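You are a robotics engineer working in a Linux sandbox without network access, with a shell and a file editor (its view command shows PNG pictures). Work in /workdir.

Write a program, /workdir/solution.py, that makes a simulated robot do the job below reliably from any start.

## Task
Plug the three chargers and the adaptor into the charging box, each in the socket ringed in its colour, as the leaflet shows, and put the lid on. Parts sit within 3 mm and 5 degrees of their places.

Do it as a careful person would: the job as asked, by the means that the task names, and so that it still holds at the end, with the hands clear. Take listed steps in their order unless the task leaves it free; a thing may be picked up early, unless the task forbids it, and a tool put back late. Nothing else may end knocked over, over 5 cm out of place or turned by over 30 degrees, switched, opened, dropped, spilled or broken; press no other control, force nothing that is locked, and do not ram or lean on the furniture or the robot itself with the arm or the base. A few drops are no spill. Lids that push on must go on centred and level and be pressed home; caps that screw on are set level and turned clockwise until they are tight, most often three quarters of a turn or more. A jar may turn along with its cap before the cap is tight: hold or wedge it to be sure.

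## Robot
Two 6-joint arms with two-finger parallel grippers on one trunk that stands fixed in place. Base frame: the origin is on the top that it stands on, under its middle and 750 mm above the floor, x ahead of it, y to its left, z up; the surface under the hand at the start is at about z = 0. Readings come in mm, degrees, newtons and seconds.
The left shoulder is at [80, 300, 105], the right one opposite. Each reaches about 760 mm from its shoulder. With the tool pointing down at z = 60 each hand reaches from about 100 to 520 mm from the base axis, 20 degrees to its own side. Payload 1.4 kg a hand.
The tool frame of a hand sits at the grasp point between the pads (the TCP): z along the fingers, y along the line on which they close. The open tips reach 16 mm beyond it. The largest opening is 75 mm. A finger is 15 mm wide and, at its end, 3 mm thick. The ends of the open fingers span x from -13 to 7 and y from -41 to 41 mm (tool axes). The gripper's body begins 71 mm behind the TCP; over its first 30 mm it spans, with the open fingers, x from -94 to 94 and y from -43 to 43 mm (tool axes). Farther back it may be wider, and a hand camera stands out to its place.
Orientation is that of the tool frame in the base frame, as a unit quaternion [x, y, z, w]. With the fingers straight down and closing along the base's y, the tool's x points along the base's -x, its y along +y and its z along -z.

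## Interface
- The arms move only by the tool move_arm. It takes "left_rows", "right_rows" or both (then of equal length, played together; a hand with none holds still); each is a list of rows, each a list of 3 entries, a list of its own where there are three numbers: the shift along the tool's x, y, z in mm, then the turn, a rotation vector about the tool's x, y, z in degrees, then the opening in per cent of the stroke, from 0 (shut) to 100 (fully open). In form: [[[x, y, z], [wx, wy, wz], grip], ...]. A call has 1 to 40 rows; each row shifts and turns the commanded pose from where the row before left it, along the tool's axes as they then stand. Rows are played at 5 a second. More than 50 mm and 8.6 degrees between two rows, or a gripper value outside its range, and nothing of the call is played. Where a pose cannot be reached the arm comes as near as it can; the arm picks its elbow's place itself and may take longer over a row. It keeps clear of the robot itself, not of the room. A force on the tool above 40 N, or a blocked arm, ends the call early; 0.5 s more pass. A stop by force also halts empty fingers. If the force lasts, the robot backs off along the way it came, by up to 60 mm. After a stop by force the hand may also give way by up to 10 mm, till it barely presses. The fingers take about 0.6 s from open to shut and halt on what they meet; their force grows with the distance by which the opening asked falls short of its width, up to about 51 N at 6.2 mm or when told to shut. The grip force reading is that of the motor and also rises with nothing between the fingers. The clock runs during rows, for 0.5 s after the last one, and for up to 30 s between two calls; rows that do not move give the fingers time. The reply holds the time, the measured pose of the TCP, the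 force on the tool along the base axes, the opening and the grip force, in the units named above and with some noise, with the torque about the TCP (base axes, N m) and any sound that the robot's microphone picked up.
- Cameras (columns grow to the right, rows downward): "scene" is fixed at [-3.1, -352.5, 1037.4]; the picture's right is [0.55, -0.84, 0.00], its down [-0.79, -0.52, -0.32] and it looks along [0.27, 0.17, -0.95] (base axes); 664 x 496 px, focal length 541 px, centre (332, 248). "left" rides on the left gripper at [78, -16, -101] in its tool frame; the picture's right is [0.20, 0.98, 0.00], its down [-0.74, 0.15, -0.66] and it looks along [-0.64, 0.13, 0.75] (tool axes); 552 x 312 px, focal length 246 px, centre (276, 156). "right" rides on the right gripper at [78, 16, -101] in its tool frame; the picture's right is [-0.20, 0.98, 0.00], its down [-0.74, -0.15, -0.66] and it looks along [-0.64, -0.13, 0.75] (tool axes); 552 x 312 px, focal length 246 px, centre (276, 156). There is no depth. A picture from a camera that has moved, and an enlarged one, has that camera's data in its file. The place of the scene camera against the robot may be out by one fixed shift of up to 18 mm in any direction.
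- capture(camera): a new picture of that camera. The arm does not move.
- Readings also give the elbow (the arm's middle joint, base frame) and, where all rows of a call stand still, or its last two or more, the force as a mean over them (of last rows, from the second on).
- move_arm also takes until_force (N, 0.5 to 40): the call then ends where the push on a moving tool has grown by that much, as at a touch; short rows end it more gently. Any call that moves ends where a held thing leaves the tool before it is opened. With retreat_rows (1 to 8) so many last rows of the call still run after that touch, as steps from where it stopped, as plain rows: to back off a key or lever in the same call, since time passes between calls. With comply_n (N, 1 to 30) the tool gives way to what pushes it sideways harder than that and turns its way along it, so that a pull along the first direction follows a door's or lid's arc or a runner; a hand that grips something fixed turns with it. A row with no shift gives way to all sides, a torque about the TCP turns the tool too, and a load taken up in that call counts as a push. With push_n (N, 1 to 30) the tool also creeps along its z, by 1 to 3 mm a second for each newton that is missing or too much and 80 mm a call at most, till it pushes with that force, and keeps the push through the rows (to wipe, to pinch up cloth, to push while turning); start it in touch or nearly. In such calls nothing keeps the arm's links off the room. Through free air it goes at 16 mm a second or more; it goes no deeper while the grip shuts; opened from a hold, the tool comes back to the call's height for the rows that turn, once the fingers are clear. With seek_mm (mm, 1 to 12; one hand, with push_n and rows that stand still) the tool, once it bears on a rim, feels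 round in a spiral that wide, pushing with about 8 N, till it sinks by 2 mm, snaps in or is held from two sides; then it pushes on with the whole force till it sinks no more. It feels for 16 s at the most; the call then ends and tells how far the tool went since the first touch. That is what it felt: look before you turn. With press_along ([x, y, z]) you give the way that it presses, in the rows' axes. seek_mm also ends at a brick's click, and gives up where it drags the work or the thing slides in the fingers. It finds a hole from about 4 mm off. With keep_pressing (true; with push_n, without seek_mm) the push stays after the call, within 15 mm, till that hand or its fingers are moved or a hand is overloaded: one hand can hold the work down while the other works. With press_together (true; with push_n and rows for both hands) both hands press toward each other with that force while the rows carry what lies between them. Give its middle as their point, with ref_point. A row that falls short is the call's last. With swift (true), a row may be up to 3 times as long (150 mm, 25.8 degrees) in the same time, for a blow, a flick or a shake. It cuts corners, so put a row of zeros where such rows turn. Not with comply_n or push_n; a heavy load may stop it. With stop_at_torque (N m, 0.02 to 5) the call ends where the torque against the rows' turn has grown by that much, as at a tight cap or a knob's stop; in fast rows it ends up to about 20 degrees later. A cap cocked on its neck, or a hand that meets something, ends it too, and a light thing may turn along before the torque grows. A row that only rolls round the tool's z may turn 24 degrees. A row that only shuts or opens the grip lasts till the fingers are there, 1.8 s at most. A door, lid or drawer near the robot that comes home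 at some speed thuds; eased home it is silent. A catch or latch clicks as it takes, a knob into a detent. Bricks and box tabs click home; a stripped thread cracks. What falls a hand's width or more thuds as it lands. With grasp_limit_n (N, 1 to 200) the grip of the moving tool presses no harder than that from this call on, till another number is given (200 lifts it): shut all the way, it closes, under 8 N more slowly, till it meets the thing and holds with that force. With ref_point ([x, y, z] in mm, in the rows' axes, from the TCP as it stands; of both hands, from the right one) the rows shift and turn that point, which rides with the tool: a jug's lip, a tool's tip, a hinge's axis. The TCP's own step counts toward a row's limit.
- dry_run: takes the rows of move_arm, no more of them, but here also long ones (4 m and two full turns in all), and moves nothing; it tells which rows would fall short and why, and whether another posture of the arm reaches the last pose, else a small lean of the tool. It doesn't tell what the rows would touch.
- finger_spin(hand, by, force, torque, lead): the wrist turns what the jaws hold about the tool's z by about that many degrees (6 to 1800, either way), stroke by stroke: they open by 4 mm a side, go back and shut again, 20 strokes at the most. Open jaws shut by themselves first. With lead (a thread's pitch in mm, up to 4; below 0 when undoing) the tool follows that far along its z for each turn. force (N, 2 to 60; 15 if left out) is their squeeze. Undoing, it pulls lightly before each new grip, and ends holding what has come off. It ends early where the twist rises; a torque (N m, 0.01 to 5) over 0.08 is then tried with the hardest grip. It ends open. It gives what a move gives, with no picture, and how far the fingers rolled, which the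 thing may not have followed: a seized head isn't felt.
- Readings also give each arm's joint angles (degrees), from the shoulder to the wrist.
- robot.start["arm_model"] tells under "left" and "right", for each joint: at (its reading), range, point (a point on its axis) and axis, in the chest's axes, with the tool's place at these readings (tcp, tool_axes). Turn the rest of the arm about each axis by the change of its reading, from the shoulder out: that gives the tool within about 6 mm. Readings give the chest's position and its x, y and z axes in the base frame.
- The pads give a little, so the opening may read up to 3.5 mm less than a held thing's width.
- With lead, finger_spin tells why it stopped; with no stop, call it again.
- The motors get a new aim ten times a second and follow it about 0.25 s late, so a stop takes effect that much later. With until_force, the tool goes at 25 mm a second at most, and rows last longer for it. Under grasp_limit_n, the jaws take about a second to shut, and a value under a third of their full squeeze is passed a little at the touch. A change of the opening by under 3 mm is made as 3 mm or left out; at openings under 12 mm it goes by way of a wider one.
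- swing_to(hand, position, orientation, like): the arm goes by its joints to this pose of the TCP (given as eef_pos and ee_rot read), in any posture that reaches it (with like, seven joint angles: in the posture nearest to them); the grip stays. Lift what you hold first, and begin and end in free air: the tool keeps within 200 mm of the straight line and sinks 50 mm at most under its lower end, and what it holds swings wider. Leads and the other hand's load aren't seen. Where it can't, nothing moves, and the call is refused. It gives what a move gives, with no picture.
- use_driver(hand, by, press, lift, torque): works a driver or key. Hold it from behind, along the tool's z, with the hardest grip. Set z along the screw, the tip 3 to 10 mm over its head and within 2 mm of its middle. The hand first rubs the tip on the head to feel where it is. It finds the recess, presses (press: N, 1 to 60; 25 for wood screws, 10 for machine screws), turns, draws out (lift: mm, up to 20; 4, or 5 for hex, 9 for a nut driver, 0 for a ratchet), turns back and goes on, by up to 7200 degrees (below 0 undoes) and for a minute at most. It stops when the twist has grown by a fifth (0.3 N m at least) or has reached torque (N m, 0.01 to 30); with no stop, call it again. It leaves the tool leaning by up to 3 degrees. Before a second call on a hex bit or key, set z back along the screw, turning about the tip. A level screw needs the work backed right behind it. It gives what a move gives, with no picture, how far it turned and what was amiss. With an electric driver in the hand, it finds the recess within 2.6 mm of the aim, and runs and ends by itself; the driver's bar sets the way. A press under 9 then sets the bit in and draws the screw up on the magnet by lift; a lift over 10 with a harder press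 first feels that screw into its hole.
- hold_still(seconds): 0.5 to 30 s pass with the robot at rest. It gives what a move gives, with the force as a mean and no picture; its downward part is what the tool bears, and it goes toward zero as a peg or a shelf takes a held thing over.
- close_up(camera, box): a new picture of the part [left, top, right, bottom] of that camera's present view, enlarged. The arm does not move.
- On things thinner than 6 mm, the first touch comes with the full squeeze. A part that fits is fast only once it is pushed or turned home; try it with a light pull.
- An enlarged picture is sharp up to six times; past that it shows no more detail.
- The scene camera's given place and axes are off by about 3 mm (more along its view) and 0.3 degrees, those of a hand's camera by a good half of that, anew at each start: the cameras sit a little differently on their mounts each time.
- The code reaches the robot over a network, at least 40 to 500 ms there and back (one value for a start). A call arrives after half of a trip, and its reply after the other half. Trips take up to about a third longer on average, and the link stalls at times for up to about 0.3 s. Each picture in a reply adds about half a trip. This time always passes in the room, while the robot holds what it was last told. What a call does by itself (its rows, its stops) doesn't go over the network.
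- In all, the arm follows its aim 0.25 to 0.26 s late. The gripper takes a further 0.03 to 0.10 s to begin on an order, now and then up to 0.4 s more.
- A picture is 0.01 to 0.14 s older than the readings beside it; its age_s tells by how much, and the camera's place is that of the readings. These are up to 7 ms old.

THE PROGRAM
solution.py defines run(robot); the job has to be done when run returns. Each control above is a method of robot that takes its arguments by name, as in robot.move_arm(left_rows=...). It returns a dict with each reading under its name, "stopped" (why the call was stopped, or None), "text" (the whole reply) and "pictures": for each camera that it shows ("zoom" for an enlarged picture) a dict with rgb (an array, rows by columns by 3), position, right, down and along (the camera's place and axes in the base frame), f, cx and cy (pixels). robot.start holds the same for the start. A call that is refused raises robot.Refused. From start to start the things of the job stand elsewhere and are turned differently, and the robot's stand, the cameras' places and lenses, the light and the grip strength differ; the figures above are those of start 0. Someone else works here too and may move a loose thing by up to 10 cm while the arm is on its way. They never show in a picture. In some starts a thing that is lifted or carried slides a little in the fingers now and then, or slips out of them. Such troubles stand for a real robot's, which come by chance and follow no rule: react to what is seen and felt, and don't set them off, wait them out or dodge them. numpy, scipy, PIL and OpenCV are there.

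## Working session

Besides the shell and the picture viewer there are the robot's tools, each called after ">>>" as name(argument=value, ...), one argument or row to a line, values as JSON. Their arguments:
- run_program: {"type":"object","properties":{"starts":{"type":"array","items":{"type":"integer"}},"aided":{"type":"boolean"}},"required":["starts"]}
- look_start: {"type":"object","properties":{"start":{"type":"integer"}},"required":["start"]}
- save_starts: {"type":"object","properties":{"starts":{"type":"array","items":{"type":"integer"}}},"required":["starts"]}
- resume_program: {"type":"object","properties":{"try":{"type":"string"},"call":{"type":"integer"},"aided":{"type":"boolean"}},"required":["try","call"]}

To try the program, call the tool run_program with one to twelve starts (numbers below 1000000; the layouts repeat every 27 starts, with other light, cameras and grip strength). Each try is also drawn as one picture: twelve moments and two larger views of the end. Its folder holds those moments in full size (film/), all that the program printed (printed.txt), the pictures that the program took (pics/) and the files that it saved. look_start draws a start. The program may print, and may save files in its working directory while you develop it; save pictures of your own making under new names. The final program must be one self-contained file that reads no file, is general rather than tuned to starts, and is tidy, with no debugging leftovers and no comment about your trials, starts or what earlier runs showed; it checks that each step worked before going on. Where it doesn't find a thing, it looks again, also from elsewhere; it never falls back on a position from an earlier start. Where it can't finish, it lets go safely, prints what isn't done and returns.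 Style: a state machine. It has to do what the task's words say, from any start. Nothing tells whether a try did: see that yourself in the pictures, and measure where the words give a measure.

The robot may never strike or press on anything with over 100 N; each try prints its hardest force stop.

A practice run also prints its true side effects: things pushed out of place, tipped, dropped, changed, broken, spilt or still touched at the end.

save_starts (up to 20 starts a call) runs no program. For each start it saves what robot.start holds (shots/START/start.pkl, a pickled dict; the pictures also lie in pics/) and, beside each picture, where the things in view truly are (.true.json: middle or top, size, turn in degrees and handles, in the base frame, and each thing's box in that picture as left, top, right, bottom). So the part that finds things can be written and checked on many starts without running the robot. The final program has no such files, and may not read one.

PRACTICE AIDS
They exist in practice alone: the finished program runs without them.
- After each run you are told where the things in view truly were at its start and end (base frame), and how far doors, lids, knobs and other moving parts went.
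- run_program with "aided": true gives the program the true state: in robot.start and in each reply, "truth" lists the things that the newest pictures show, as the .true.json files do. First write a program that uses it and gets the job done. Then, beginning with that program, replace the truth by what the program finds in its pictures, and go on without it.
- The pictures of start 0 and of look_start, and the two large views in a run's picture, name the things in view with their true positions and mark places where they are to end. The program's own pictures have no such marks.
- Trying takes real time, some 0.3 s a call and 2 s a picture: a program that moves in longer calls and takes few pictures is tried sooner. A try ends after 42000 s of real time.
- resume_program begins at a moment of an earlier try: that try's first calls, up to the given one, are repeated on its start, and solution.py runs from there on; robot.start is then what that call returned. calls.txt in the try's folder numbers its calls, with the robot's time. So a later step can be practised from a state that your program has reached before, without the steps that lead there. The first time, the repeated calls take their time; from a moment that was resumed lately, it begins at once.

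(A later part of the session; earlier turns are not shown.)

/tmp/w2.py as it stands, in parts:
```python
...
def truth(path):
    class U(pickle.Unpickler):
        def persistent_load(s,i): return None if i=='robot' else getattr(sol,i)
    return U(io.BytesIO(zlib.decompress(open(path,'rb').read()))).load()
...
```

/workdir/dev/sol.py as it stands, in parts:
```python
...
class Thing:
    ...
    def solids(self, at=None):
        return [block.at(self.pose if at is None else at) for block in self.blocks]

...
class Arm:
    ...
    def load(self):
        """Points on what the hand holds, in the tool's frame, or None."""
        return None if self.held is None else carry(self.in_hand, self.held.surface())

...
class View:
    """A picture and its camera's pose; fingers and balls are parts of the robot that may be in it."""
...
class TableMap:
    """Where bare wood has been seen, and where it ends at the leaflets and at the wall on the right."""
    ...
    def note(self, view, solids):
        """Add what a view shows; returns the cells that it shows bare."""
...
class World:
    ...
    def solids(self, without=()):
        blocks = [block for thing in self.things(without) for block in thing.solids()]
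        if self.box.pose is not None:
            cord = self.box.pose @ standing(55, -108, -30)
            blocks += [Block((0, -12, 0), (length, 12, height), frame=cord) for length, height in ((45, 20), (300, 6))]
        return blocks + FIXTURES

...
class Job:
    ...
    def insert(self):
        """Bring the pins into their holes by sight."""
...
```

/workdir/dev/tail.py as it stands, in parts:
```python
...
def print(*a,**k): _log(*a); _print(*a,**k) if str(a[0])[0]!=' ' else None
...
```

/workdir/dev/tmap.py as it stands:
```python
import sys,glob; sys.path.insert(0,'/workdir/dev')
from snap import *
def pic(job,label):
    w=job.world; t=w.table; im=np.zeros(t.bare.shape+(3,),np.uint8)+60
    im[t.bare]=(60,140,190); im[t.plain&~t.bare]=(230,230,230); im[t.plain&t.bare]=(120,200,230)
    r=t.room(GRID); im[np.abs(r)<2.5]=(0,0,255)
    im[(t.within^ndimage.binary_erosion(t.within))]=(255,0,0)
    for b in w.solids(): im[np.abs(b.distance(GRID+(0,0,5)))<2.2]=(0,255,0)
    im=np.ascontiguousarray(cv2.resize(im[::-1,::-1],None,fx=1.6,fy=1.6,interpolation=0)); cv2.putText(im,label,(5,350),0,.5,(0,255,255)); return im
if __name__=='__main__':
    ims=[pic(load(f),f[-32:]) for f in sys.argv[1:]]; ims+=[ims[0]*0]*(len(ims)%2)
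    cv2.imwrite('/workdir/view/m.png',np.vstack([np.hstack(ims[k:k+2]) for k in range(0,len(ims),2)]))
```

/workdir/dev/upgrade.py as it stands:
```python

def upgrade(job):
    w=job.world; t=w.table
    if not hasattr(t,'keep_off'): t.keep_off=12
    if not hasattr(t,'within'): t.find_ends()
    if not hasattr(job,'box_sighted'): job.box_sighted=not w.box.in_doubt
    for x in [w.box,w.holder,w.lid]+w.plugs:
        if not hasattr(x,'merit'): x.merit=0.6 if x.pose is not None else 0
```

```bash
cd /workdir && cat src/60_planning.py
```

```text
# ---------------------------------------------------------------- free space

# The arms' feet and shoulders, and the scene camera's pole.
FIXTURES = make_feet().blocks + [Post(pose(None, base), 48, 140) for base in BASES.values()] + [
    Post(np.eye(4), 51, 55), Post(np.eye(4), 35, 105), Block((-300, -24, 0), (20, 24, 900))]
CLUTTER = 35.0  # the height of things that are no part of the job


class World:
    """What is known of the table, and how much room an arm has over it."""

    def __init__(self, arms):
        self.arms = arms
        self.box, self.holder, self.lid = make_box(), make_holder(), make_lid()
        self.plugs = make_plugs()
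        self.table = TableMap()
        self.chance = np.random.default_rng(0)
        self.shunned = []  # arms, poses of their tools that have not worked, and what these cost from now on

    def things(self, without=()):
        return [thing for thing in [self.box, self.holder, self.lid] + self.plugs
                if thing.pose is not None and thing not in without
                and all(thing is not arm.held for arm in self.arms.values())]

    def solids(self, without=()):
        blocks = [block for thing in self.things(without) for block in thing.solids()]
        if self.box.pose is not None:
            cord = self.box.pose @ standing(55, -108, -30)
            blocks += [Block((0, -12, 0), (length, 12, height), frame=cord) for length, height in ((45, 20), (300, 6))]
        return blocks + FIXTURES

    def over_box(self, point):
        return self.box.pose is not None and bool((np.abs(carry(inverse(self.box.pose), point)[:2]) < (50, 125)).all())

    def astray(self, thing, place):
        """How far a place lies from the box, the holder and where a thing was last."""
        poses = [where for where in (self.box.pose, self.holder.pose, thing.last_pose) if where is not None]
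        return min((np.linalg.norm(where[:2, 3] - place) for where in poses), default=0.0)

    def in_holder(self, thing):
        return isinstance(thing, Plug) and thing.face() == "bottom" and not self.over_box(thing.centre())

    def seats(self, thing):
        """The poses in which a plug or the lid may end."""
        if thing is self.lid:
            return [self.box.pose @ standing(0, 0, yaw, BOX_HEIGHT - LID_LIP) for yaw in (90, -90)]
        yaws = (90, -90) if thing.symmetric else (90,)
        return [self.box.pose @ standing(0, SOCKETS[thing.name], yaw, STRIP_TOP) for yaw in yaws]

    def socket_under(self, thing):
        """The seat of a plug whose pins already stand in their holes, or None."""
        for seat in self.seats(thing) if isinstance(thing, Plug) else ():
            step = offset(seat, thing.pose)
            if np.linalg.norm(step[:2]) < 5 and step[2] < PIN_LENGTH - 3 and gap(seat, thing.pose)[1] < 10:
                return seat
        return None

    def plugged_in(self, plug, seat):
        """From now on the plug is part of the box."""
        self.box.blocks.append(plug.blocks[0].at(seat))
        self.plugs.remove(plug)

    def distance(self, points, radii, solids):
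        """Room (n) that rows of balls (n, m, 3) have from the solids, the leaflet and the walls."""
        room = (self.table.room(points) - radii).min(1)
        low, high = (points - radii[:, None]).min(1), (points + radii[:, None]).max(1)
        for block in solids:
            corners = block.corners()
            near = ((low < corners.max(0) + 40) & (high > corners.min(0) - 40)).all(1)
            if near.any():
                room[near] = np.minimum(room[near], (block.distance(points[near]) - radii).min(1))
        return np.minimum(room, 40.0)

    def room_for(self, thing, where, without=()):
        """Room that a thing would have in a pose."""
        points = carry(where, thing.surface())[None]
        return self.distance(points, np.zeros(points.shape[1]), self.solids([thing, *without]))[0]

    def room(self, arm, q, opening, without=(), load=None):
        """Room from the things and height over the table at each of the joint readings q."""
        points, radii = arm.balls(q, opening)
        points, radii = points[:, :-len(LINK_BALLS[0])], radii[:-len(LINK_BALLS[0])]
        room = leave_to_go(arm.side, np.atleast_2d(q))
        if load is not None:
            points = np.concatenate([points, carry(arm.tool(np.atleast_2d(q)), load)], 1)
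            radii = np.r_[radii, np.zeros(len(load))]
        for other in self.arms.values():
            if other is not arm:
                centres, sizes = other.balls(other.home, STROKE)
                for centre, size in zip(centres[0, sizes > 20], sizes[sizes > 20]):
                    apart = np.linalg.norm(points[:, radii > 15] - centre, axis=-1)
                    room = np.minimum(room, (apart - radii[radii > 15] - size - 25).min(1))
        room = np.minimum(room, self.distance(points, radii, self.solids(without)))
        return room, (points[..., 2] - radii).min(1)


def raised(world, arm, q, height):
    """Joint readings that lift the tool straight up; it leans and drifts only where it must."""
    ways = np.array(sorted(itertools.product((0, 4, 9, 15), (0, -8, 8), np.arange(-6, 12, 1.5)), key=np.linalg.norm))
    path = [q]
    while (tool := arm.tool(path[-1]))[2, 3] < height - 1:
        outward, rise = spin(2, path[-1][0])[:3, :3], min(15, height - tool[2, 3])
        options = arm.solve(np.array([nudged(tool, np.r_[outward @ (out, aside, rise), outward @ (0, -math.radians(lean), 0)])
                                      for out, aside, lean in ways]))
        fine = arm.margin(options) >= min(2.5, arm.margin(path[-1]))
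        options = options[fine]
        if len(options) and not fine[0]:
            room = world.room(arm, np.vstack([path[-1], options]), arm.width(), load=arm.load())[0]
            options = options[room[1:] > min(room[0] - 1, 6)]
        if not len(options):
            break
        path.append(options[0])
    return path


def route(world, arm, goal, wanted=20.0):
    """Rows to the joint readings `goal` along the lowest path with room to spare."""
    start, load, opening = arm.joints(), arm.load(), arm.width()

    def drawn_in(q, posture):
        return np.r_[q[0], np.radians(posture), q[4:]]

    def candidates():
        yield [start, goal]
        climbs = [np.array(raised(world, arm, q, 240)) for q in (start, goal)]
        ends = [[list(climb[:1 + (arm.tool(climb)[:, 2, 3] < height - 7).sum()]) for climb in climbs]
                for height in (85, 115, 145, 185, 240)]
        for posture, (up, down) in itertools.product((None, (0, 8, 62), (-15, 10, 55), (-35, 25, 50)), ends):
            yield up + ([drawn_in(q, posture) for q in (up[-1], down[-1])] if posture else []) + down[::-1]
        for up, down in ends * 60:
            via = up[-1] + world.chance.uniform(-0.2, 1.2, 6) * (down[-1] - up[-1]) + world.chance.normal(0, 0.2, 6)
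            if best_spare < -7 and joint_margin(via) > 3:
                yield up + [via] + down[::-1]

    best, best_spare = None, -np.inf
    for corners in candidates():
        rows = in_rows(corners)
        fine = np.vstack([start, rows])
        fine = np.vstack([np.linspace(a, b, 4)[:-1] for a, b in zip(fine[:-1], fine[1:])])
        room = np.array(world.room(arm, fine, opening, load=load)) - [[0], [CLUTTER]]
        hand = carry(arm.tool(fine), [(0, 0, 0), (-96, 0, -75), (88, 0, -112)])[..., :2]
        near_ends = np.minimum(*[room[:, [end]] - 1.5 + 0.15 * np.linalg.norm(hand - hand[end], axis=-1).max(1)
                                 for end in (0, -1)])
        spare = (room - np.minimum(near_ends, wanted)).min()
        if spare >= 0:
            return rows
        if spare > best_spare and (room >= np.minimum(near_ends, 3)).all():
            best, best_spare = rows, spare
    if best is None:
        raise Setback(f"no free way for the {arm.side} arm")
    return best


def viewpoints(world, arm, targets, distances, clutter=CLUTTER):
    """Joint readings from which the arm's camera sees the targets over its fingers, and their costs."""
    point, mount = targets.mean(0), arm.mount()
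    ray = mount[:3, :3] @ unit((0, -0.3, 1))
    tools = np.array([pose(None, point) @ turn("z", yaw) @ turn("y", 180 + tilt) @ pose(None, -mount[:3, 3] - far * ray)
                      for yaw in range(0, 360, 15) for tilt in range(-30, 41, 10) for far in distances])
    q = arm.solve(tools)
    tools, q = tools[joint_margin(q) > 3], q[joint_margin(q) > 3]
    if not len(q):
        return q, np.zeros(0)
    room, height = world.room(arm, q, arm.width(), load=arm.load())
    room = np.minimum(room, height - clutter)
    eyes = (tools @ mount)[:, :3, 3]
    slant = np.degrees(np.arccos(unit(eyes - point)[:, 2]))
    blocks = world.solids()
    hidden = [np.any([block.hides(eye, targets, 0.5) for block in blocks], 0).mean() for eye in eyes]
    costs = (slant / 40) ** 2 + 4 * np.array(hidden) + 15 / np.maximum(room, 1)
    safe = room > (15 if arm.sightings else 35)
    return q[safe], costs[safe]


# ---------------------------------------------------------------- grasps and regrasps

class Grasp:
    """The tool's pose in a thing's frame, with the width that the fingers close on.

    A grasp with slack lies askew to the faces and needs that much more width.
    """

    def __init__(self, frame, width, cost=0.0, slack=0.0):
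        self.frame, self.width, self.cost, self.slack = frame, width, cost, slack

    def opening(self, spare):
        return min(STROKE, self.width + self.slack + 2 * spare)

    def squared(self, frame):
        """What becomes of a nearby tool pose when the fingers close and centre the thing."""
        closing = self.frame[:3, 1]
        along = unit(frame[:3, 2] - closing * (frame[:3, 2] @ closing))
        place = frame[:3, 3] + closing * ((self.frame[:3, 3] - frame[:3, 3]) @ closing)
        return pose(np.c_[np.cross(closing, along), closing, along], place)


def plug_grasps(plug, cramped):
    """Grasps across a plug's width or depth, from all round; where it is cramped, also by its edge."""
    grasps = []
    for axis, sign, angle in itertools.product((0, 1), (1, -1), range(-178, 180, 4)):
        closing, sideways = sign * np.eye(3)[axis], np.eye(3)[1 - axis]
        along = math.sin(math.radians(angle)) * sideways - math.cos(math.radians(angle)) * np.eye(3)[2]
        across = np.cross(closing, along)
        middle = plug.middle * (1, 1, 1) if axis == 0 else plug.middle * (0.5, 1, 1)
        inside = plug.size / 2 - 5.0 - 6.5 * np.abs(across)
        places = [(10, 0, 0.0)] + [(3, 0, 0.2), (-1, 0, 0.6)] * (abs(angle) < 32)
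        places += [(0, 0, 1.0), (2, -8, 1.5), (2, 8, 1.5)] * cramped
        for depth, aside, cost in places:
            tip = middle + np.clip(depth * along + aside * across, -inside, inside)
            frame = pose(np.c_[across, closing, along], tip - FINGER_TIP * along)
            grasps.append(Grasp(frame, plug.size[axis], cost))
    return grasps


def skewed(grasps):
    """Grasps that lean or turn off the faces: good only for moving a plug out of a tight place."""
    return [Grasp(grasp.frame @ shift(z=8) @ turn("x", lean) @ turn("z", yaw) @ shift(z=-8), grasp.width,
                  grasp.cost + 2, slack=(abs(lean) + abs(yaw)) / 3)
            for grasp in grasps for lean in (-20, -10, 0, 10, 20) for yaw in (-16, 0, 16) if lean or yaw]


def top_presses(plug):
    """Poses of the shut fingers on a plug's top, over its pins."""
    return [Grasp(shift(z=plug.size[2]) @ turn("z", yaw) @ turn("y", 180 + tilt) @ shift(z=-FINGER_TIP), 0.0)
            for yaw in range(0, 360, 15) for tilt in range(-24, 25, 4)]


def lid_grasps():
    """Grasps across the middle of the lid's handle."""
    tip = shift(z=LID_TOP + 6)
    return [Grasp(tip @ turn("z", yaw) @ turn("y", 180 + tilt) @ shift(z=-FINGER_TIP), HANDLE_WIDTH)
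            for yaw in (0, 180) for tilt in range(-36, 37, 4)]


class Station:
    """A pose in which a thing can rest: on the table, in the holder, in its socket or on the box's rim."""

    # The tool's tilt there, above 0 with the camera up; "top" is a plug in its socket, pressed from above.
    TILTS = {"table": (-63, 52), "holder": (-63, 52), "socket": (-31, 3), "top": (-25, 25), "rim": (-37, 37)}
    PUSHES = {"socket": 42.0, "top": 42.0, "rim": 28.0}  # N, as commanded

    def __init__(self, kind, where, cost=0.0):
        self.kind, self.pose, self.cost = kind, where, cost
        self.final = kind in self.PUSHES


def grasp_costs(world, arm, thing, stations, grasps, leeway=0.0, lowest=1.5):
    """How awkward each grasp is at each station; infinite where it cannot be made.

    Leeway (mm and degrees) is taken off the margins that are kept to the things and the joints' limits.
    The hand stays higher than `lowest` over the table.
    """
    frames = np.array([grasp.frame for grasp in grasps])
    costs = np.full((len(stations), len(grasps)), np.inf)
    widths = np.array([grasp.opening(0) for grasp in grasps])
    square = np.array([not grasp.slack for grasp in grasps])
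    for kind in {station.kind for station in stations}:
        rows = np.array([i for i, station in enumerate(stations) if station.kind == kind])
        tools = np.array([stations[i].pose for i in rows])[:, None] @ frames
        tilt = np.degrees(np.arctan2(tools[..., 2, 0], -tools[..., 2, 2]))
        low, high = Station.TILTS[kind]
        i, j = np.nonzero((np.abs(tools[..., 2, 1]) < 0.45) & (tilt > low) & (tilt < high) & (square | (kind == "table")))
        if not len(i):
            continue
        tools, tilt = tools[i, j], tilt[i, j]
        q = arm.solve(tools)
        margin = np.minimum(joint_margin(q), arm.margin(arm.solve(shift(z=35) @ tools))) + leeway / 2
        for width in np.unique(widths):
            k = np.flatnonzero((margin > 3) & (widths[j] == width))
            if not len(k):
                continue
            opening = min(STROKE, width + (5 if kind == "socket" else 9))
            room, height = world.room(arm, q[k], opening, without=[thing])
            room = room + leeway
            cost = 1 + 3 / np.maximum(room, 0.1) + 2 / (margin[k] - 2) + 1 / np.maximum(height + 1.5 - lowest, 0.1)
            if kind in Station.PUSHES:
                pressed = q[k] + Station.PUSHES[kind] * push_lead(q[k], (0, 0, 20))
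                cost += np.clip((4 - arm.margin(pressed)) / 4, 0, 6)
            if kind == "socket":
                pins_abreast = np.abs(frames[j[k], 0, 1]) > 0.7
                pins_hidden = frames[j[k], 0, 0] * thing.middle[0] > 8
                cost += np.where(pins_abreast, ((tilt[k] + 14) / 14) ** 2, 1 + ((tilt[k] + 22) / 14) ** 2) + pins_hidden
            else:
                cost += (tilt[k] / (25 if kind in Station.PUSHES else 70)) ** 2
            for shunned_arm, tool, penalty in world.shunned:
                near = np.linalg.norm((tools[k] - tool)[:, :3] * (90, 90, 90, 1), axis=(1, 2)) < 22
                cost += np.where(near & (shunned_arm is arm), penalty, 0)
            costs[rows[i[k]], j[k]] = np.where((room > 1.0) & (height > lowest), cost, np.inf)
    return costs + [grasp.cost for grasp in grasps] + [[station.cost] for station in stations]


class Regrasps:
    """The cheapest chain of grasps and stations that brings a plug or the lid to its seat."""

    # By way of the table, leeway, with skewed grasps, and the cost that is good enough.
    EFFORTS = ((False, 0.0, False, 11), (True, 0.0, False, 19), (True, 3.0, False, 30), (True, 1.5, True, np.inf))

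    def __init__(self, world, thing, with_table, leeway, askew):
        self.world, self.thing, self.arms, self.leeway = world, thing, list(world.arms.values()), leeway
        if thing is world.lid:
            self.grasps = lid_grasps()
            self.stations = [Station("rim", seat) for seat in world.seats(thing)]
        else:
            self.grasps = plug_grasps(thing, leeway > 0)
            self.stations = [Station("socket", seat) for seat in world.seats(thing)] + self.holder_stations()
            if askew:
                options = skewed(self.grasps[::3])
                costs = np.min([self.costs_for(arm, [Station("table", thing.pose)], options)[0] for arm in self.arms], 0)
                self.grasps += [options[k] for k in np.argsort(costs)[:80]]
        self.stations += self.table_stations() if with_table else []
        self.costs = np.hstack([self.costs_for(arm, self.stations, self.grasps) for arm in self.arms])
        self.remaining = np.array([0 if station.final else np.inf for station in self.stations])
        for _ in range(4):
            self.onward = (self.costs + self.remaining[:, None]).min(0)
            self.remaining = np.minimum(self.remaining, (self.costs + self.onward).min(1))

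    def costs_for(self, arm, stations, grasps):
        return grasp_costs(self.world, arm, self.thing, stations, grasps, self.leeway)

    def holder_stations(self):
        holder, stations = self.world.holder, []
        if holder.pose is None:
            return []
        for x, yaw in itertools.product(range(-105, 106, 15), (0, 180)):
            where = holder.pose @ standing(x, 0, yaw, RAIL_TOP) @ shift(-self.thing.middle[0])
            if self.world.room_for(self.thing, where, [holder]) > 12:
                stations.append(Station("holder", where, abs(x) / 600))
        return stations

    def table_stations(self):
        """Free places on bare wood, near the way that the thing has to go."""
        world, thing = self.world, self.thing
        spots = world.table.bare_spots(60 if thing is world.lid else 40)
        flat = np.c_[spots, np.full(len(spots), 15.0)][:, None]
        spots = spots[world.distance(flat, np.array([45.0]), world.solids([thing])) > 12]
        toward = world.box if thing is world.lid or world.holder.pose is None else world.holder
        detour = sum(np.linalg.norm(spots - end.pose[:2, 3], axis=1) for end in (thing, toward))
        chosen = []
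        for k in np.argsort(detour):
            if len(chosen) < 16 and all(np.linalg.norm(spots[k] - spots[c]) > 65 for c in chosen):
                chosen.append(k)
        if thing is world.lid:
            rests = [standing(0, 0, yaw) for yaw in range(0, 360, 30)]
        else:
            faces = {"top": ("top", "back", "front"), "bottom": ("back", "front")}.get(thing.face(), (thing.face(),))
            rests = [thing.resting(face, 0, 0, yaw) for face in faces for yaw in range(0, 360, 30)]
        stations = [Station("table", shift(*spots[k]) @ rest, 0.5 + detour[k] / 1000) for k in chosen for rest in rests]
        if thing is world.lid:
            stations = [station for station in stations if world.room_for(thing, station.pose) > 15
                        and world.table.is_bare(carry(station.pose, thing.surface()))]
            stations += [Station("table", thing.first_pose), Station("table", thing.first_pose @ turn("z", 180))]
        return stations

    def first_grasp(self, favourite=None, bias=0.0):
        """Cost, arm and grasp with which to take the thing from where it is."""
        here = [Station("table", self.thing.pose)]
        total = self.onward + np.hstack([self.costs_for(arm, here, self.grasps)[0] + bias * (arm is not favourite)
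                                         for arm in self.arms])
        best = int(total.argmin())
        return total[best], self.arms[best // len(self.grasps)], self.grasps[best % len(self.grasps)]

    def next_station(self, arm, grasp, may_end=True):
        """Cost and station to which the arm best takes the thing that it holds with this grasp."""
        total = grasp_costs(self.world, arm, self.thing, self.stations, [grasp], self.leeway, -6.0)[:, 0] + self.remaining
        total[[station.final and not may_end for station in self.stations]] = np.inf
        best = int(total.argmin())
        return total[best], self.stations[best]
```

```bash
cd /workdir && ls runs | tail -30 && ls runs/041_start51 | head -30 && ls runs/041_start51/pics | wc -l && ls runs/041_start51/pics | head -40 && cat src/50_vision.py
```

```text
038_start15
038_start3
038_start6
038_start7
038_start8
039_start12
039_start14
039_start17
039_start18
039_start19
039_start20
039_start21
039_start22
039_start23
039_start24
039_start25
039_start6
040_start23
041_start27
041_start29
041_start31
041_start33
041_start35
041_start40
041_start42
041_start45
041_start47
041_start50
041_start51
041_start52
calls.txt
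f001_fit_feet.jpg
f005_fit_box.jpg
f006_fit_box.jpg
f007_fit_box.jpg
f008_fit_lid.jpg
f009_fit_holder.jpg
f010_fit_holder.jpg
f011_fit_holder.jpg
f012_identify_grey.jpg
f013_identify_grey.jpg
f014_identify_grey.jpg
f015_identify_grey.jpg
f016_identify_grey.jpg
f017_identify_grey.jpg
f018_identify_pink.jpg
f019_identify_black.jpg
f020_identify_black.jpg
f021_identify_black.jpg
f022_identify_black.jpg
f023_identify_black.jpg
f024_identify_black.jpg
f025_identify_blue.jpg
f026_identify_blue.jpg
f027_identify_blue.jpg
f028_identify_blue.jpg
f029_identify_blue.jpg
f033_fit_box.jpg
f034_fit_box.jpg
f035_fit_box.jpg
3370
000_left.json
000_left.png
000_right.json
000_right.png
000_scene.json
000_scene.png
001_scene.json
001_scene.png
005_scene.json
005_scene.png
006_zoom.json
006_zoom.png
007_zoom.json
007_zoom.png
008_zoom.json
008_zoom.png
009_zoom.json
009_zoom.png
010_zoom.json
010_zoom.png
012_zoom.json
012_zoom.png
013_zoom.json
013_zoom.png
014_zoom.json
014_zoom.png
015_zoom.json
015_zoom.png
016_zoom.json
016_zoom.png
018_zoom.json
018_zoom.png
019_zoom.json
019_zoom.png
020_zoom.json
020_zoom.png
021_zoom.json
021_zoom.png
023_zoom.json
023_zoom.png
# ---------------------------------------------------------------- pictures

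# Colours against the table's wood, in logarithms: the range of brightness,
# then the middle and the width of red-green and of yellow-blue.
PAINTS = {
    "wood": ((-0.9, 0.7), (0.0, 0.06), (0.02, 0.11)),
    "blue": ((-1.1, 0.4), (-0.45, 0.15), (-0.95, 0.28)),
    "black": ((-3.0, -0.2), (-0.11, 0.08), (-0.36, 0.15)),
    "pink": ((-0.5, 0.7), (0.23, 0.10), (-0.28, 0.13)),
    "grey": ((-0.9, 0.0), (-0.14, 0.05), (-0.42, 0.11)),
    "brown": ((-1.3, 0.0), (0.21, 0.09), (0.15, 0.22)),
    "pale": ((-0.2, 0.7), (-0.06, 0.05), (-0.19, 0.08)),
    "white": ((0.3, 1.2), (-0.11, 0.05), (-0.35, 0.09)),
    "plain": ((-0.5, 0.9), (-0.10, 0.06), (-0.35, 0.11)),
}
BINS = 8  # directions of edges


def tones(rgb):
    red, green, blue = np.moveaxis(np.log(rgb + np.float32(8)), -1, 0)
    return np.stack([(red + green + blue) / 3, red - green, (red + green) / 2 - blue], -1)


def wood_tone(rgb):
    """The table's colour in a camera's picture."""
    light, red, yellow = (all_tones := tones(rgb[::3, ::3].reshape(-1, 3))).T
    wooden = (yellow > 0.25) & (yellow < 0.9) & (red > 0) & (red < 0.3) & (light > 4.2)
    return np.median(all_tones[wooden], 0) if wooden.mean() > 0.03 else np.array([4.95, 0.12, 0.38])


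def contrast(change):
    """The size of a change of colour, in which hue counts for more than shade."""
    red, green, blue = np.moveaxis(change, -1, 0)
    return np.sqrt(((red + green + blue) / 3) ** 2 + 4 * (red - green) ** 2 + ((red + green) - 2 * blue) ** 2 / 2)


class View:
    """A picture and its camera's pose; fingers and balls are parts of the robot that may be in it."""

    def __init__(self, picture, camera, wood, fingers=(), balls=()):
        self.rgb = cv2.GaussianBlur(picture["rgb"].astype(np.float32), (0, 0), 0.7)
        self.f, self.centre = picture["f"], np.array([picture["cx"], picture["cy"]]) - 0.5
        self.size = np.array(self.rgb.shape[1::-1])
        self.pose, self.eye, self.fingers, self.maps = camera, camera[:3, 3], fingers, {}
        self.clear = np.ones(self.rgb.shape[:2], np.float32)
        for piece in fingers:
            cv2.fillConvexPoly(self.clear, cv2.convexHull(self.project(piece).round().astype(np.int32)), 0.0)
        for *centre, radius in balls:
            if (depth := self.depth(centre)) > 2 * radius:
                cv2.circle(self.clear, self.project(centre).astype(int).tolist(), int(self.f * radius / depth), 0.0, -1)
        light, red, yellow = (tones(self.rgb[::4, ::4]) - wood).reshape(-1, 3).T
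        wooden = (np.abs(red) < 0.06) & (np.abs(yellow) < 0.09)
        exposure = np.median(light[wooden]).clip(-0.35, 0.35) if wooden.mean() > 0.15 else 0
        self.wood = (wood + (exposure, 0, 0)).astype(np.float32)

    def depth(self, points):
        return (points - self.eye) @ self.pose[:3, 2]

    def project(self, points):
        local = (points - self.eye) @ self.pose[:3, :3]
        return self.centre + self.f * local[..., :2] / np.maximum(local[..., 2:], 1.0)

    def inside(self, pixels, border=2):
        return ((pixels >= border) & (pixels <= self.size - 1 - border)).all(-1)

    def sample(self, image, pixels):
        """The image's values at a two-dimensional array of pixels; 0 outside."""
        return cv2.remap(image, pixels.astype(np.float32), None, cv2.INTER_LINEAR)

    def shows(self, points):
        """Which of a two-dimensional array of points lie in the picture, clear of the robot."""
        return (self.sample(self.clear, self.project(points)) > 0.9) & (self.depth(points) > 20)

    def likeness(self, paint):
        """How like a paint each pixel is, from 0 to 1."""
        if paint not in self.maps:
            light, red, yellow = np.moveaxis(tones(self.rgb) - self.wood, -1, 0)
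            (darkest, lightest), reds, yellows = PAINTS[paint]
            if self.fingers:  # a hand shades what its camera sees, and sees the lamp's gleam on it
                darkest, lightest = darkest - 0.8, lightest + 0.55
            hue = ((red - reds[0]) / reds[1]) ** 2 + ((yellow - yellows[0]) / yellows[1]) ** 2
            murk = 1 + 1.6 * np.maximum(-1.1 - light, 0)  # hue tells little in the dark
            misfit = ((light - light.clip(darkest, lightest)) / 0.15) ** 2 + hue / murk ** 2
            self.maps[paint] = 1 / (1 + (misfit / 4) ** 2)
        return self.maps[paint]

    def edge_map(self, spread):
        """For each direction, how strong an edge lies within about `spread` pixels, from 0 to 1."""
        if spread == 0 and 0 not in self.maps:
            light = cv2.GaussianBlur(self.rgb.mean(2), (0, 0), 3) + 40
            dx, dy = (cv2.Sobel(self.rgb, -1, *order, scale=1 / 4) for order in ((1, 0), (0, 1)))
            across = np.array([cv2.GaussianBlur(contrast(dx * math.cos(a) + dy * math.sin(a)) / light, (0, 0), 0.7)
                               for a in np.arange(BINS) * math.pi / BINS])
            strength = np.maximum(across - np.roll(across, BINS // 2, 0), 0) ** 2
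            self.maps[0] = strength / (strength + max(0.05, 2 * np.median(across)) ** 2)
        elif spread not in self.maps:
            disc = cv2.getStructuringElement(cv2.MORPH_ELLIPSE, (spread // 2 * 2 + 1,) * 2)
            self.maps[spread] = np.array([cv2.GaussianBlur(cv2.dilate(layer, disc), (0, 0), spread / 1.5)
                                          for layer in self.edge_map(0)])
        return self.maps[spread]


class Doubt:
    """How a pose may be off: by shifts (mm) along and turns (degrees) about a frame's axes."""

    def __init__(self, frame, shifts, turns):
        self.parts = [(frame, np.r_[np.broadcast_to(shifts, 3), np.radians(np.broadcast_to(turns, 3))])]

    def also(self, frame, shifts, turns):
        self.parts += Doubt(frame, shifts, turns).parts
        return self

    def count(self):
        return 6 * len(self.parts)

    def poses(self, start, scores):
        """The poses that lie off the start by these rows of standard scores."""
        for k, (frame, sizes) in enumerate(self.parts):
            steps = scores[:, 6 * k:6 * k + 6] * sizes
            moves = np.tile(np.eye(4), (len(steps), 1, 1))
            moves[:, :3, :3], moves[:, :3, 3] = Rotation.from_rotvec(steps[:, 3:]).as_matrix(), steps[:, :3]
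            start = frame @ moves @ inverse(frame) @ start
        return start


class Sketch:
    """The edges and painted patches of a thing that a view should show, in the thing's frame."""

    def __init__(self, view, thing, where, others, held=False):
        self.view, self.held = view, held
        eye = carry(inverse(where), view.eye)
        spacing = max(2.0, thing.spacing * min(np.linalg.norm(eye) / 400, 1))
        edges = [np.c_[rows, np.tile((0, part), (len(rows), 1))]
                 for part, rows in enumerate(block.edges(eye, spacing) for block in thing.blocks)]
        patches = [(block.paint, block.patches(eye, 3 * thing.spacing)) for block in thing.blocks if block.paint]
        for middle, inner, outer, paint in thing.marks:
            angles = np.linspace(0, 2 * math.pi, 36 if inner else 12, endpoint=False)
            rays = np.c_[np.cos(angles), np.sin(angles), np.zeros(len(angles))]
            edges += [np.c_[middle + radius * rays, np.cross(rays, (0, 0, 1)), rays, np.tile((1.5, sign, -1), (len(rays), 1))]
                      for radius, sign in ((inner, -1), (outer, 1)) if radius]
            patches += [(paint, middle + (inner + outer) / 2 * rays[::3])] * bool(paint)
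        edges = np.vstack(edges)
        self.whole = edges[:, 9].sum()

        def shown(points):
            placed = carry(where, points)
            hidden = np.zeros(len(points), bool)
            for block in thing.blocks:
                hidden |= block.hides(eye, points, 0.1 + 0.42 * block.radius)
            for block in others:
                hidden |= block.hides(view.eye, placed, 0.1)
            for piece in view.fingers if held else ():
                hidden |= covered(ConvexHull(piece).equations, view.eye, placed, 2.2)
            return ~hidden

        edges = edges[view.inside(view.project(carry(where, edges[:, :3])), -50)]
        edges = edges[shown(edges[:, :3])]
        self.points, self.directions, self.outward = edges[:, :3], edges[:, 3:6], edges[:, 6:9]
        self.weights, self.signs, self.parts = edges[:, 9:].T  # a sign tells the lighter side
        outline = (self.parts == 0) & (self.weights == 1) & (isinstance(thing, Plug) and not held)
        self.halo = (thing.name, self.points[outline] + 4 * self.outward[outline])
        self.patches = [(paint, points[shown(points)]) for paint, points in patches if len(points)]
        self.place(where)

    def place(self, where):
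        """Find the edges' pixels and outward normals in the picture."""
        self.pixels = self.view.project(carry(where, self.points))
        along, out = (self.view.project(carry(where, self.points + step / 10)) - self.pixels
                      for step in (self.directions, self.outward))
        self.normals = unit(along[:, ::-1] * (-1, 1))
        self.normals *= np.where((self.normals * out).sum(1, keepdims=True) < 0, -1, 1)
        self.scales = self.view.f / np.maximum(self.view.depth(carry(where, self.points)), 1.0)  # pixels a mm

    def look_up(self, points, poses):
        """Rows and columns of the points under each pose, and which of them can be seen."""
        pixels = self.view.project(carry(poses, points))
        columns, rows = np.moveaxis(pixels.round().clip(0, self.view.size - 1).astype(int), -1, 0)
        return rows, columns, self.view.inside(pixels) * (1.0 if self.held else self.view.clear[rows, columns])

    def strength(self, poses, spread, pick):
        """For each pose: the weight of the picked edges that are in sight, and their mean strength."""
        bins = np.round(np.arctan2(*self.normals[pick].T[::-1]) * BINS / math.pi).astype(int) % BINS
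        rows, columns, seen = self.look_up(self.points[pick], poses)
        seen = seen * self.weights[pick]
        return seen.sum(1), (self.view.edge_map(spread)[bins, rows, columns] * seen).sum(1) / (seen.sum(1) + 1e-6)

    def likeness(self, poses, patches, unseen=0.0):
        """For each pose: how like their paints the patches in sight are."""
        likes, counts = np.zeros((2, len(poses)))
        for paint, points in patches:
            if len(points):
                rows, columns, seen = self.look_up(points[::1 + len(points) // 40], poses)
                likes += (self.view.likeness(paint)[rows, columns] * seen).sum(1) / (seen.sum(1) + 1)
                counts += seen.sum(1) / (seen.sum(1) + 1)
        return (likes + 0.01 * unseen) / (counts + 0.01)

    def merit(self, poses, spread, every=1):
        """How well each pose explains the picture: near 0.8 at best, near 0 by chance."""
        weight, strength = self.strength(poses, spread, slice(None, None, every))
        halo = self.likeness(poses, [self.halo]) * (0.25 if self.view.fingers else 0.5)
        colour = 0.5 * (self.likeness(poses, self.patches, 0.5) - 0.5) - halo
        return (every * weight / self.whole) ** 0.35 * (strength - 0.3 + colour)

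    def slopes(self, doubt, start, scores):
        """How the edges' pixels move with the doubt's scores: (edges, 2, scores)."""
        poses = doubt.poses(start, np.vstack([scores, scores + 1e-3 * np.eye(len(scores))]))
        pixels = self.view.project(carry(poses, self.points))
        return np.moveaxis(pixels[1:] - pixels[0], 0, -1) / 1e-3

    def search(self, reach):
        """How far along its normal each edge truly lies, in pixels, and how clear it is."""
        view = self.view
        steps = np.arange(-reach - 1, reach + 1.01, 0.25)
        lines = self.pixels[:, None] + steps[:, None] * self.normals[:, None]
        beside = (self.normals[:, ::-1] * (-1, 1) * np.where(self.signs == 0, 1.3, 0.5)[:, None])[:, None]
        colours = sum(view.sample(view.rgb, lines + k * beside) for k in (-1, 0, 1)) / 3
        lightest = colours.min(2)
        change = np.where(self.signs[:, None] == 0, contrast(colours[:, 6:] - colours[:, :-6]),
                          self.signs[:, None] * (lightest[:, 6:] - lightest[:, :-6]))
        change = change / (colours.mean((1, 2))[:, None] + 40)
        before, middle, after, steps = change[:, :-2], change[:, 1:-1], change[:, 2:], steps[4:-4]
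        peaks = np.maximum(middle, 0) * (middle >= before) * (middle > after)
        best = (np.sqrt(peaks) * np.exp(-0.5 * (steps / reach) ** 2)).argmax(1)
        before, middle, after, peaks = (a[np.arange(len(best)), best] for a in (before, middle, after, peaks))
        found = steps[best] + 0.125 * ((before - after) / (before + after - 2 * middle - 1e-9)).clip(-1, 1)
        usable = view.inside(lines[:, [0, -1]]).all(1)
        if not self.held:
            usable &= view.sample(view.clear, lines[:, ::4]).min(1) > 0.5
        return found, usable * peaks ** 2 / (peaks ** 2 + 0.06 ** 2)


class Fit:
    """A thing's pose that best explains a view, starting from a guess with its doubt."""

    def __init__(self, view, thing, start, doubt, others=(), held=False):
        self.view, self.thing, self.start, self.doubt = view, thing, start, doubt
        self.others, self.held = others, held
        self.scores, self.pose = np.zeros(doubt.count()), start
        self.sketch = self.sketched()
        self.merit = -1.0

    def sketched(self):
        return Sketch(self.view, self.thing, self.pose, self.others, self.held)

    def adopt(self, scores):
        self.scores, self.pose = scores, self.doubt.poses(self.start, scores[None])[0]

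    def scatter(self, tries):
        """Search the whole doubt at random, then ever nearer to the best tries."""
        sketch, count = self.sketch, self.doubt.count()
        shown = self.view.inside(sketch.pixels, -20)
        if shown.sum() < 8:
            return self
        slopes = sketch.slopes(self.doubt, self.start, self.scores)[shown].reshape(-1, count)
        stiffness = slopes.T @ slopes / len(slopes)
        spread = 2 ** round(np.clip(math.log2(math.sqrt(np.trace(stiffness)) / 3 + 1e-3), 1, 3))
        chance = np.random.default_rng(0)
        scores = np.vstack([self.scores, 1.2 * chance.standard_normal((tries, count))])
        for size in (spread, spread, max(2, spread // 2), 2):
            merits = sketch.merit(self.doubt.poses(self.start, scores), size, 1 + len(sketch.points) // 150)
            merits = merits - 0.004 * (scores ** 2).sum(1)
            leaders = scores[np.argsort(-merits)[:2 + tries // 300]]
            narrow = np.linalg.cholesky(np.linalg.inv(4 * np.eye(count) + 6 * stiffness / size ** 2))
            jitter = chance.standard_normal((len(leaders), 60, count)) @ narrow.T
            scores = np.vstack([leaders, (leaders[:, None] + jitter).reshape(-1, count)])
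        self.adopt(leaders[0])
        self.merit = merits.max()
        return self

    def polish(self):
        """Draw the model's edges onto the picture's by robust least squares."""
        for round_, reach in enumerate((4, 3, 3, 2, 2, 1.5, 1.5)):
            if round_ in (0, 3):
                self.sketch = self.sketched()
            sketch = self.sketch
            if len(sketch.points) < 8:
                return self
            sketch.place(self.pose)
            found, clear = sketch.search(reach)
            slopes = np.einsum("ni,nik->nk", sketch.normals, sketch.slopes(self.doubt, self.start, self.scores))
            noise = np.hypot(0.6, 0.4 * sketch.scales)
            step = np.zeros(len(self.scores))
            for _ in range(4):
                misses = found - slopes @ step
                weights = sketch.weights * clear / (1 + (misses / (0.5 * reach)) ** 2) ** 2 / noise ** 2
                step = np.linalg.solve(slopes.T @ (slopes * weights[:, None]) + np.eye(len(step)),
                                       slopes.T @ (weights * found) - self.scores)
            self.adopt(self.scores + step)
        sketch.place(self.pose)
        self.merit = sketch.merit(self.pose[None], 0)[0] - 0.002 * self.scores @ self.scores
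        return self

    def edges(self):
        """The weight of the edges in sight, and their strength."""
        return [value[0] for value in self.sketch.strength(self.pose[None], 0, slice(None))]

    def made_out(self):
        """Whether a thing that was expected near here shows, if only in part."""
        weight, strength = self.edges()
        return self.merit > 0.3 or (weight > 25 and strength > 0.57)

    def pins(self):
        """How many edge points of a plug's pins are in sight, and their strength."""
        return [value[0] for value in self.sketch.strength(self.pose[None], 0, self.sketch.parts > 0)]
```

```bash
cd /workdir && cat dev/snap.py && cat runs/041_start51/pics/006_zoom.json && ls runs/041_start51/pics | grep -E 'left.png|right.png|scene.png' | tr '\n' ' ' | cut -c1-1500; echo; head -20 runs/041_start51/calls.txt; ls runs/041_start51/*.bin | head -30; ls -la runs/041_start51/fits.pkl
```

```text
import sys,pickle,zlib,io; sys.path.insert(0,'/workdir/dev')
import sol; from sol import *
np.set_printoptions(precision=1,suppress=True,linewidth=170)
exec(open('/workdir/dev/upgrade.py').read())
def load(path):
    class U(pickle.Unpickler):
        def persistent_load(s,i): return None if i=='robot' else getattr(sol,i)
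    job,n,calls,truth=U(io.BytesIO(zlib.decompress(open(path,'rb').read()))).load(); t=job.world.table
    upgrade(job)
    if not hasattr(job.world,'chance'): job.world.chance=np.random.default_rng(0)
    job.truth=truth; return job
def tilt(T): return round(math.degrees(math.atan2(T[2,0],-T[2,2])))
def chain(job,p=None):
    w=job.world; p=p or job.part; keep=p.pose; out=''
    r=Regrasps(w,p,True,0,False)
    for k in range(5):
        c,arm,g=r.first_grasp()
        if not np.isfinite(c): out+=' NONE'; break
        c2,stn=r.next_station(arm,g); c0=grasp_costs(w,arm,p,[Station('table',p.pose)],[g])[0,0]; c1=grasp_costs(w,arm,p,[stn],[g])[0,0]
        out+=f"\n ({c:.1f}) {arm.side[0].upper()} w{g.width} {tilt(p.pose@g.frame)}[{c0:.1f}] > {stn.kind} {stn.pose[:2,3].round()} yaw {heading(stn.pose):.0f} {tilt(stn.pose@g.frame)}[{c1:.1f}] q{np.degrees(arm.solve(stn.pose@g.frame)).round()}"; p.pose=stn.pose
        if stn.final: break
    p.pose=keep; return out
if __name__=='__main__':
    for f in sys.argv[1:]: print(f,chain(load(f)))
{"position": [-14.6, 917.8, 464.9], "right": [-0.9648, -0.2631, 0.0], "down": [-0.102, 0.3739, -0.9218], "along": [0.2425, -0.8894, -0.3876], "f": 1369.2, "cx": 546.8, "cy": -109.4, "age_s": 0.115}000_left.png 000_right.png 000_scene.png 001_scene.png 005_scene.png 039_scene.png 072_scene.png 099_right.png 1005_scene.png 1014_left.png 1022_left.png 1030_left.png 1038_left.png 1046_left.png 1055_left.png 105_right.png 1063_left.png 1071_left.png 1077_left.png 1085_left.png 1093_left.png 1101_left.png 1111_right.png 1120_left.png 1128_left.png 112_left.png 1141_scene.png 1150_scene.png 1159_scene.png 1168_right.png 116_left.png 1177_left.png 1185_left.png 1193_left.png 119_left.png 1201_left.png 1209_left.png 1218_left.png 121_left.png 1226_left.png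 1234_left.png 1240_left.png 1248_left.png 124_left.png 1257_left.png 1265_left.png 126_left.png 1273_left.png 1282_left.png 1295_scene.png 129_left.png 1304_scene.png 1313_scene.png 131_left.png 1322_right.png 132_left.png 1331_left.png 1339_left.png 133_left.png 1347_left.png 1355_left.png 1363_left.png 1371_left.png 1379_left.png 1388_left.png 1394_left.png 1402_left.png 1410_left.png 1418_left.png 1426_left.png 1434_left.png 1443_right.png 1457_scene.png 1466_scene.png 1475_scene.png 1484_right.png 1493_left.png 1501_left.png 1509_left.png 1517_left.png 1525_left.png 1533_left.png 153_right.png 1544_left.png 1561_scene.png 156_right.png 1570_scene.png 1579_scene.png 1588_right.png 158_right.png 1596_right.png 1600_left.png 1608_left.png 160_right.png 1616_left.png 1624_left.png 1632_left.png 1637_left.png 163_right.png 1645_left.png 1653_left.png 165_right.png 1662_left.png 1670_left.png 1678_left.png 167_right.png 1686_le

1 0.2 s capture
2 4.1 s move_arm
3 6.7 s move_arm
4 7.0 s capture
5 8.9 s close_up
6 9.8 s close_up
7 10.6 s close_up
8 11.9 s close_up
9 13.3 s close_up
10 14.1 s close_up
11 14.9 s close_up
12 15.8 s close_up
13 17.4 s close_up
14 18.9 s close_up
15 20.4 s close_up
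16 21.9 s close_up
17 23.5 s close_up
18 25.2 s close_up
19 26.7 s close_up
20 27.9 s close_up
runs/041_start51/snap_000_begin.bin
runs/041_start51/snap_001_survey.bin
runs/041_start51/snap_078_sweep.bin
runs/041_start51/snap_093_scout.bin
runs/041_start51/snap_1072_withdraw.bin
runs/041_start51/snap_1076_choose.bin
runs/041_start51/snap_1076_survey.bin
runs/041_start51/snap_1103_scout.bin
runs/041_start51/snap_1224_withdraw.bin
runs/041_start51/snap_1228_choose.bin
runs/041_start51/snap_1228_survey.bin
runs/041_start51/snap_1255_scout.bin
runs/041_start51/snap_1384_withdraw.bin
runs/041_start51/snap_1388_choose.bin
runs/041_start51/snap_1388_survey.bin
runs/041_start51/snap_1415_scout.bin
runs/041_start51/snap_1473_choose.bin
runs/041_start51/snap_1473_inspect.bin
runs/041_start51/snap_1483_choose.bin
runs/041_start51/snap_1484_take.bin
runs/041_start51/snap_1487_withdraw.bin
runs/041_start51/snap_1491_choose.bin
runs/041_start51/snap_1491_survey.bin
runs/041_start51/snap_1518_scout.bin
runs/041_start51/snap_1632_withdraw.bin
runs/041_start51/snap_1636_choose.bin
runs/041_start51/snap_1636_survey.bin
runs/041_start51/snap_1663_scout.bin
runs/041_start51/snap_1689_choose.bin
runs/041_start51/snap_1689_inspect.bin
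-rw-r--r-- 1 agent agent 928628943 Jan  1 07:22 runs/041_start51/fits.pkl
```

```bash
cd /workdir && cat > dev/views.py <<'EOF'
"""extract the full views (with calibrated camera poses) of a run -> dev/views_<run>.pkl"""
import sys,glob,json,pickle,os; sys.path.insert(0,'/workdir/dev')
from sol import *
from PIL import Image
run=sys.argv[1]; limit=int(sys.argv[2])
fits=pickle.load(open(f'/workdir/runs/{run}/fits.pkl','rb'))
by={f['call']:dict(cam=f['cam'],wood=f['wood'],fingers=f['fingers'],balls=f['balls']) for f in fits}
del fits
out=[]
files=sorted(glob.glob(f'/workdir/runs/{run}/pics/*.json'),key=lambda f:int(os.path.basename(f).split('_')[0]))
metas=[(int(os.path.basename(f).split('_')[0]),os.path.basename(f).split('_')[1][:-5],json.load(open(f)),f) for f in files]
for k,(n,cam,m,f) in enumerate(metas[:-1]):
    if cam=='zoom' or n==0 or n>limit: continue
    n2,cam2,m2,_=metas[k+1]
    if cam2=='zoom' and np.allclose(m['position'],m2['position'],atol=1) and n2 in by:
        pic=dict(rgb=np.array(Image.open(f[:-5]+'.png').convert('RGB')),f=m['f'],cx=m['cx'],cy=m['cy'])
        out.append((n,cam,pic,by[n2]))
pickle.dump(out,open(f'/workdir/dev/views_{run}.pkl','wb')); print(len(out),[(n,c[0]) for n,c,_,_ in out])
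EOF
python3 dev/views.py 041_start51 900; python3 dev/views.py 041_start47 900; du -sh runs; df -h /workdir | tail -1
```

```text
45 [(5, 's'), (39, 's'), (72, 's'), (112, 'l'), (133, 'l'), (203, 'l'), (227, 'r'), (237, 'l'), (245, 'l'), (254, 'l'), (264, 'r'), (273, 'l'), (282, 'l'), (291, 'l'), (300, 'r'), (310, 'l'), (351, 'r'), (465, 's'), (474, 's'), (483, 's'), (492, 'r'), (537, 'l'), (546, 'l'), (554, 'l'), (565, 'l'), (574, 'l'), (587, 's'), (596, 's'), (605, 's'), (614, 'r'), (623, 'l'), (632, 'l'), (640, 'l'), (648, 'l'), (690, 'l'), (698, 'l'), (706, 'l'), (715, 'l'), (744, 's'), (753, 's'), (762, 's'), (816, 'l'), (829, 's'), (890, 'l'), (898, 'l')]
14 [(5, 's'), (187, 'r'), (201, 's'), (221, 's'), (231, 'l'), (240, 'l'), (248, 'l'), (257, 'l'), (267, 'l'), (276, 'l'), (285, 'l'), (294, 'r'), (370, 'r'), (384, 's')]
12G	runs
/dev/vda        252G   14G   69G  17% /
```

```bash
cd /workdir && cat > /tmp/v.py <<'EOF'
import pickle,cv2,numpy as np
v=pickle.load(open('/workdir/dev/views_041_start51.pkl','rb'))
ims=[]
for n,c,p,b in v[2:18]:
    im=cv2.resize(p['rgb'][:,:,::-1].copy(),(400,226)); cv2.putText(im,f'{n}{c[0]}',(5,20),0,.6,(0,255,255),2); ims.append(im)
cv2.imwrite('/workdir/view/m.png',np.vstack([np.hstack(ims[k:k+4]) for k in range(0,16,4)]))
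EOF
python3 /tmp/v.py
```

```text
(no output)
```

View /workdir/view/m.png

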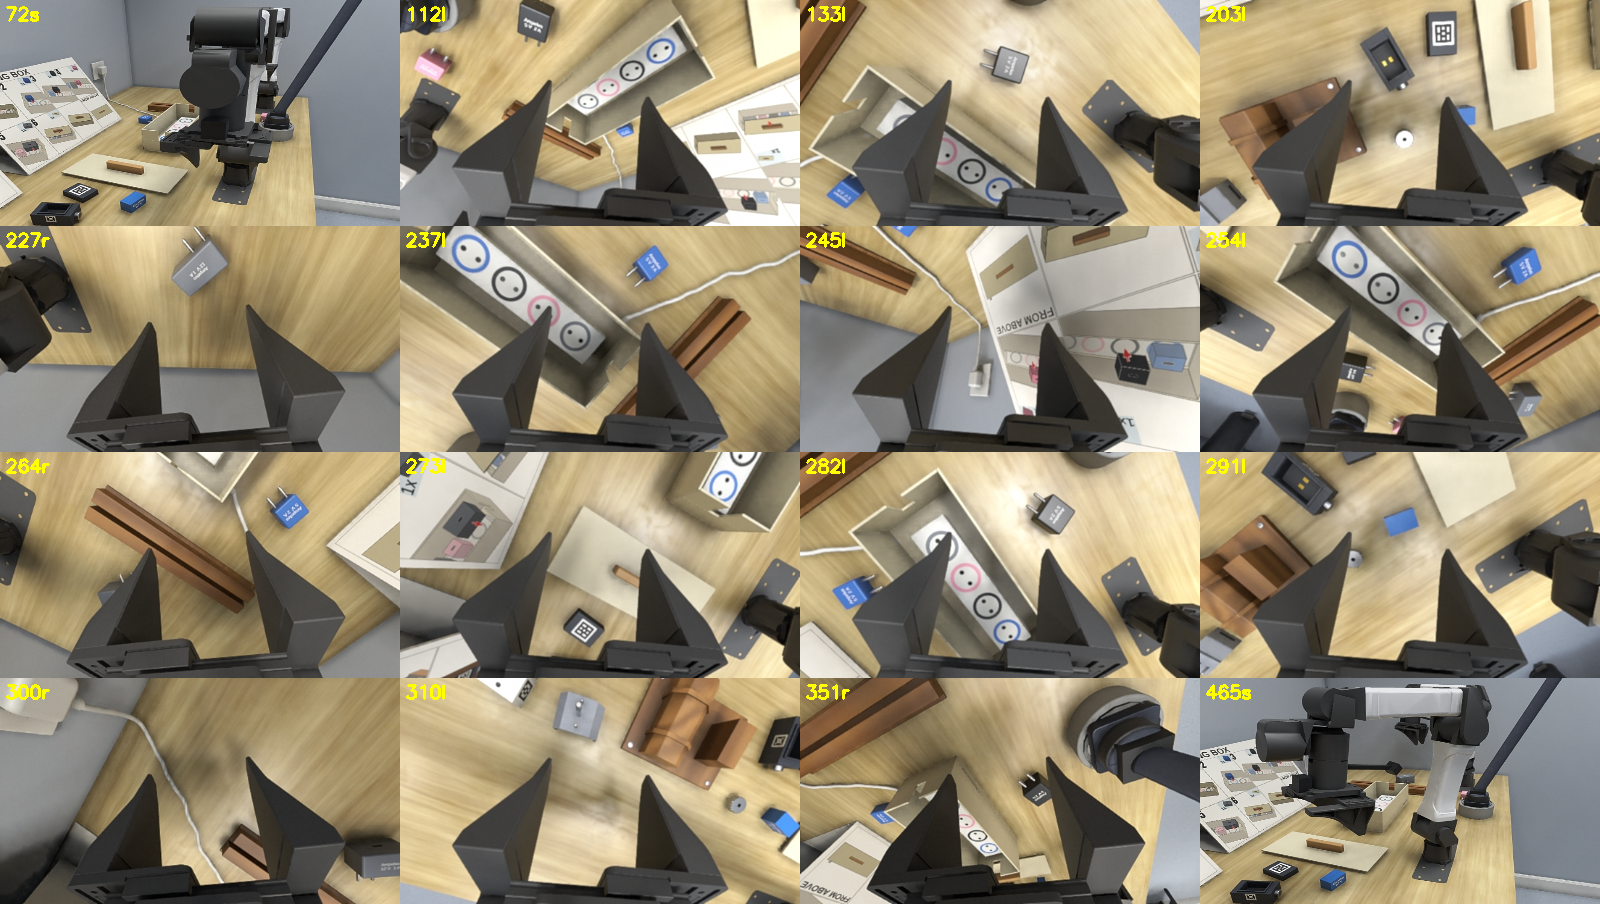

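```bash
cd /workdir && python3 - <<'EOF'
import sys; sys.path.insert(0,'dev')
from ed import *
print(open('dev/ed.py').read())
EOF
cat > dev/tmap2.py <<'EOF'
import sys,glob; sys.path.insert(0,'/workdir/dev')
from tmap import *
ims=[]
for run,snapf in (('041_start51','snap_1072_withdraw.bin'),('041_start47',None)):
    f=f'/workdir/runs/{run}/{snapf}' if snapf else sorted(glob.glob(f'/workdir/runs/{run}/snap_*_take.bin'))[0]
    job=load(f); w=job.world; w.table=TableMap(); solids=[b for t in (w.box,w.holder,w.lid) if t.pose is not None for b in t.solids()]
    views=pickle.load(open(f'/workdir/dev/views_{run}.pkl','rb'))
    for k,(n,c,p,b) in enumerate(views):
        w.table.note(View(p,b['cam'],b['wood'],b['fingers'],b['balls']),solids)
        if k in (2,12) or k==len(views)-1:
            im=pic(job,f'{run} {n}')
            for name,t in job.truth.items():
                if 'leaflet' in name or 'sheet' in name:
                    x,y=t['centre'][:2]; print(name,t['centre'],t.get('size'),t.get('turn')) if k==2 else 0
            ims.append(im)
cv2.imwrite('/workdir/view/m.png',np.vstack([np.hstack([ims[k],ims[k+3]]) for k in range(3)]))
EOF
python3 dev/tmap2.py && cp view/m.png view/m_old.png
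```

```text
def sub(path,a,b,n=1):
    path='/workdir/src/'+path if '/' not in path else path
    s=open(path).read(); assert s.count(a)>=1,(path,a); open(path,'w').write(s.replace(a,b,n))
def between(path,a,b,new):
    path='/workdir/src/'+path if '/' not in path else path
    s=open(path).read(); i=s.index(a); j=s.index(b,i+1); open(path,'w').write(s[:i]+new+s[j:])

leaflet [599.0, 200.0, 133.0] [420.0, 193.0, 265.0] None
leaflet [593.0, 139.0, 133.0] [420.0, 193.0, 265.0] None
```

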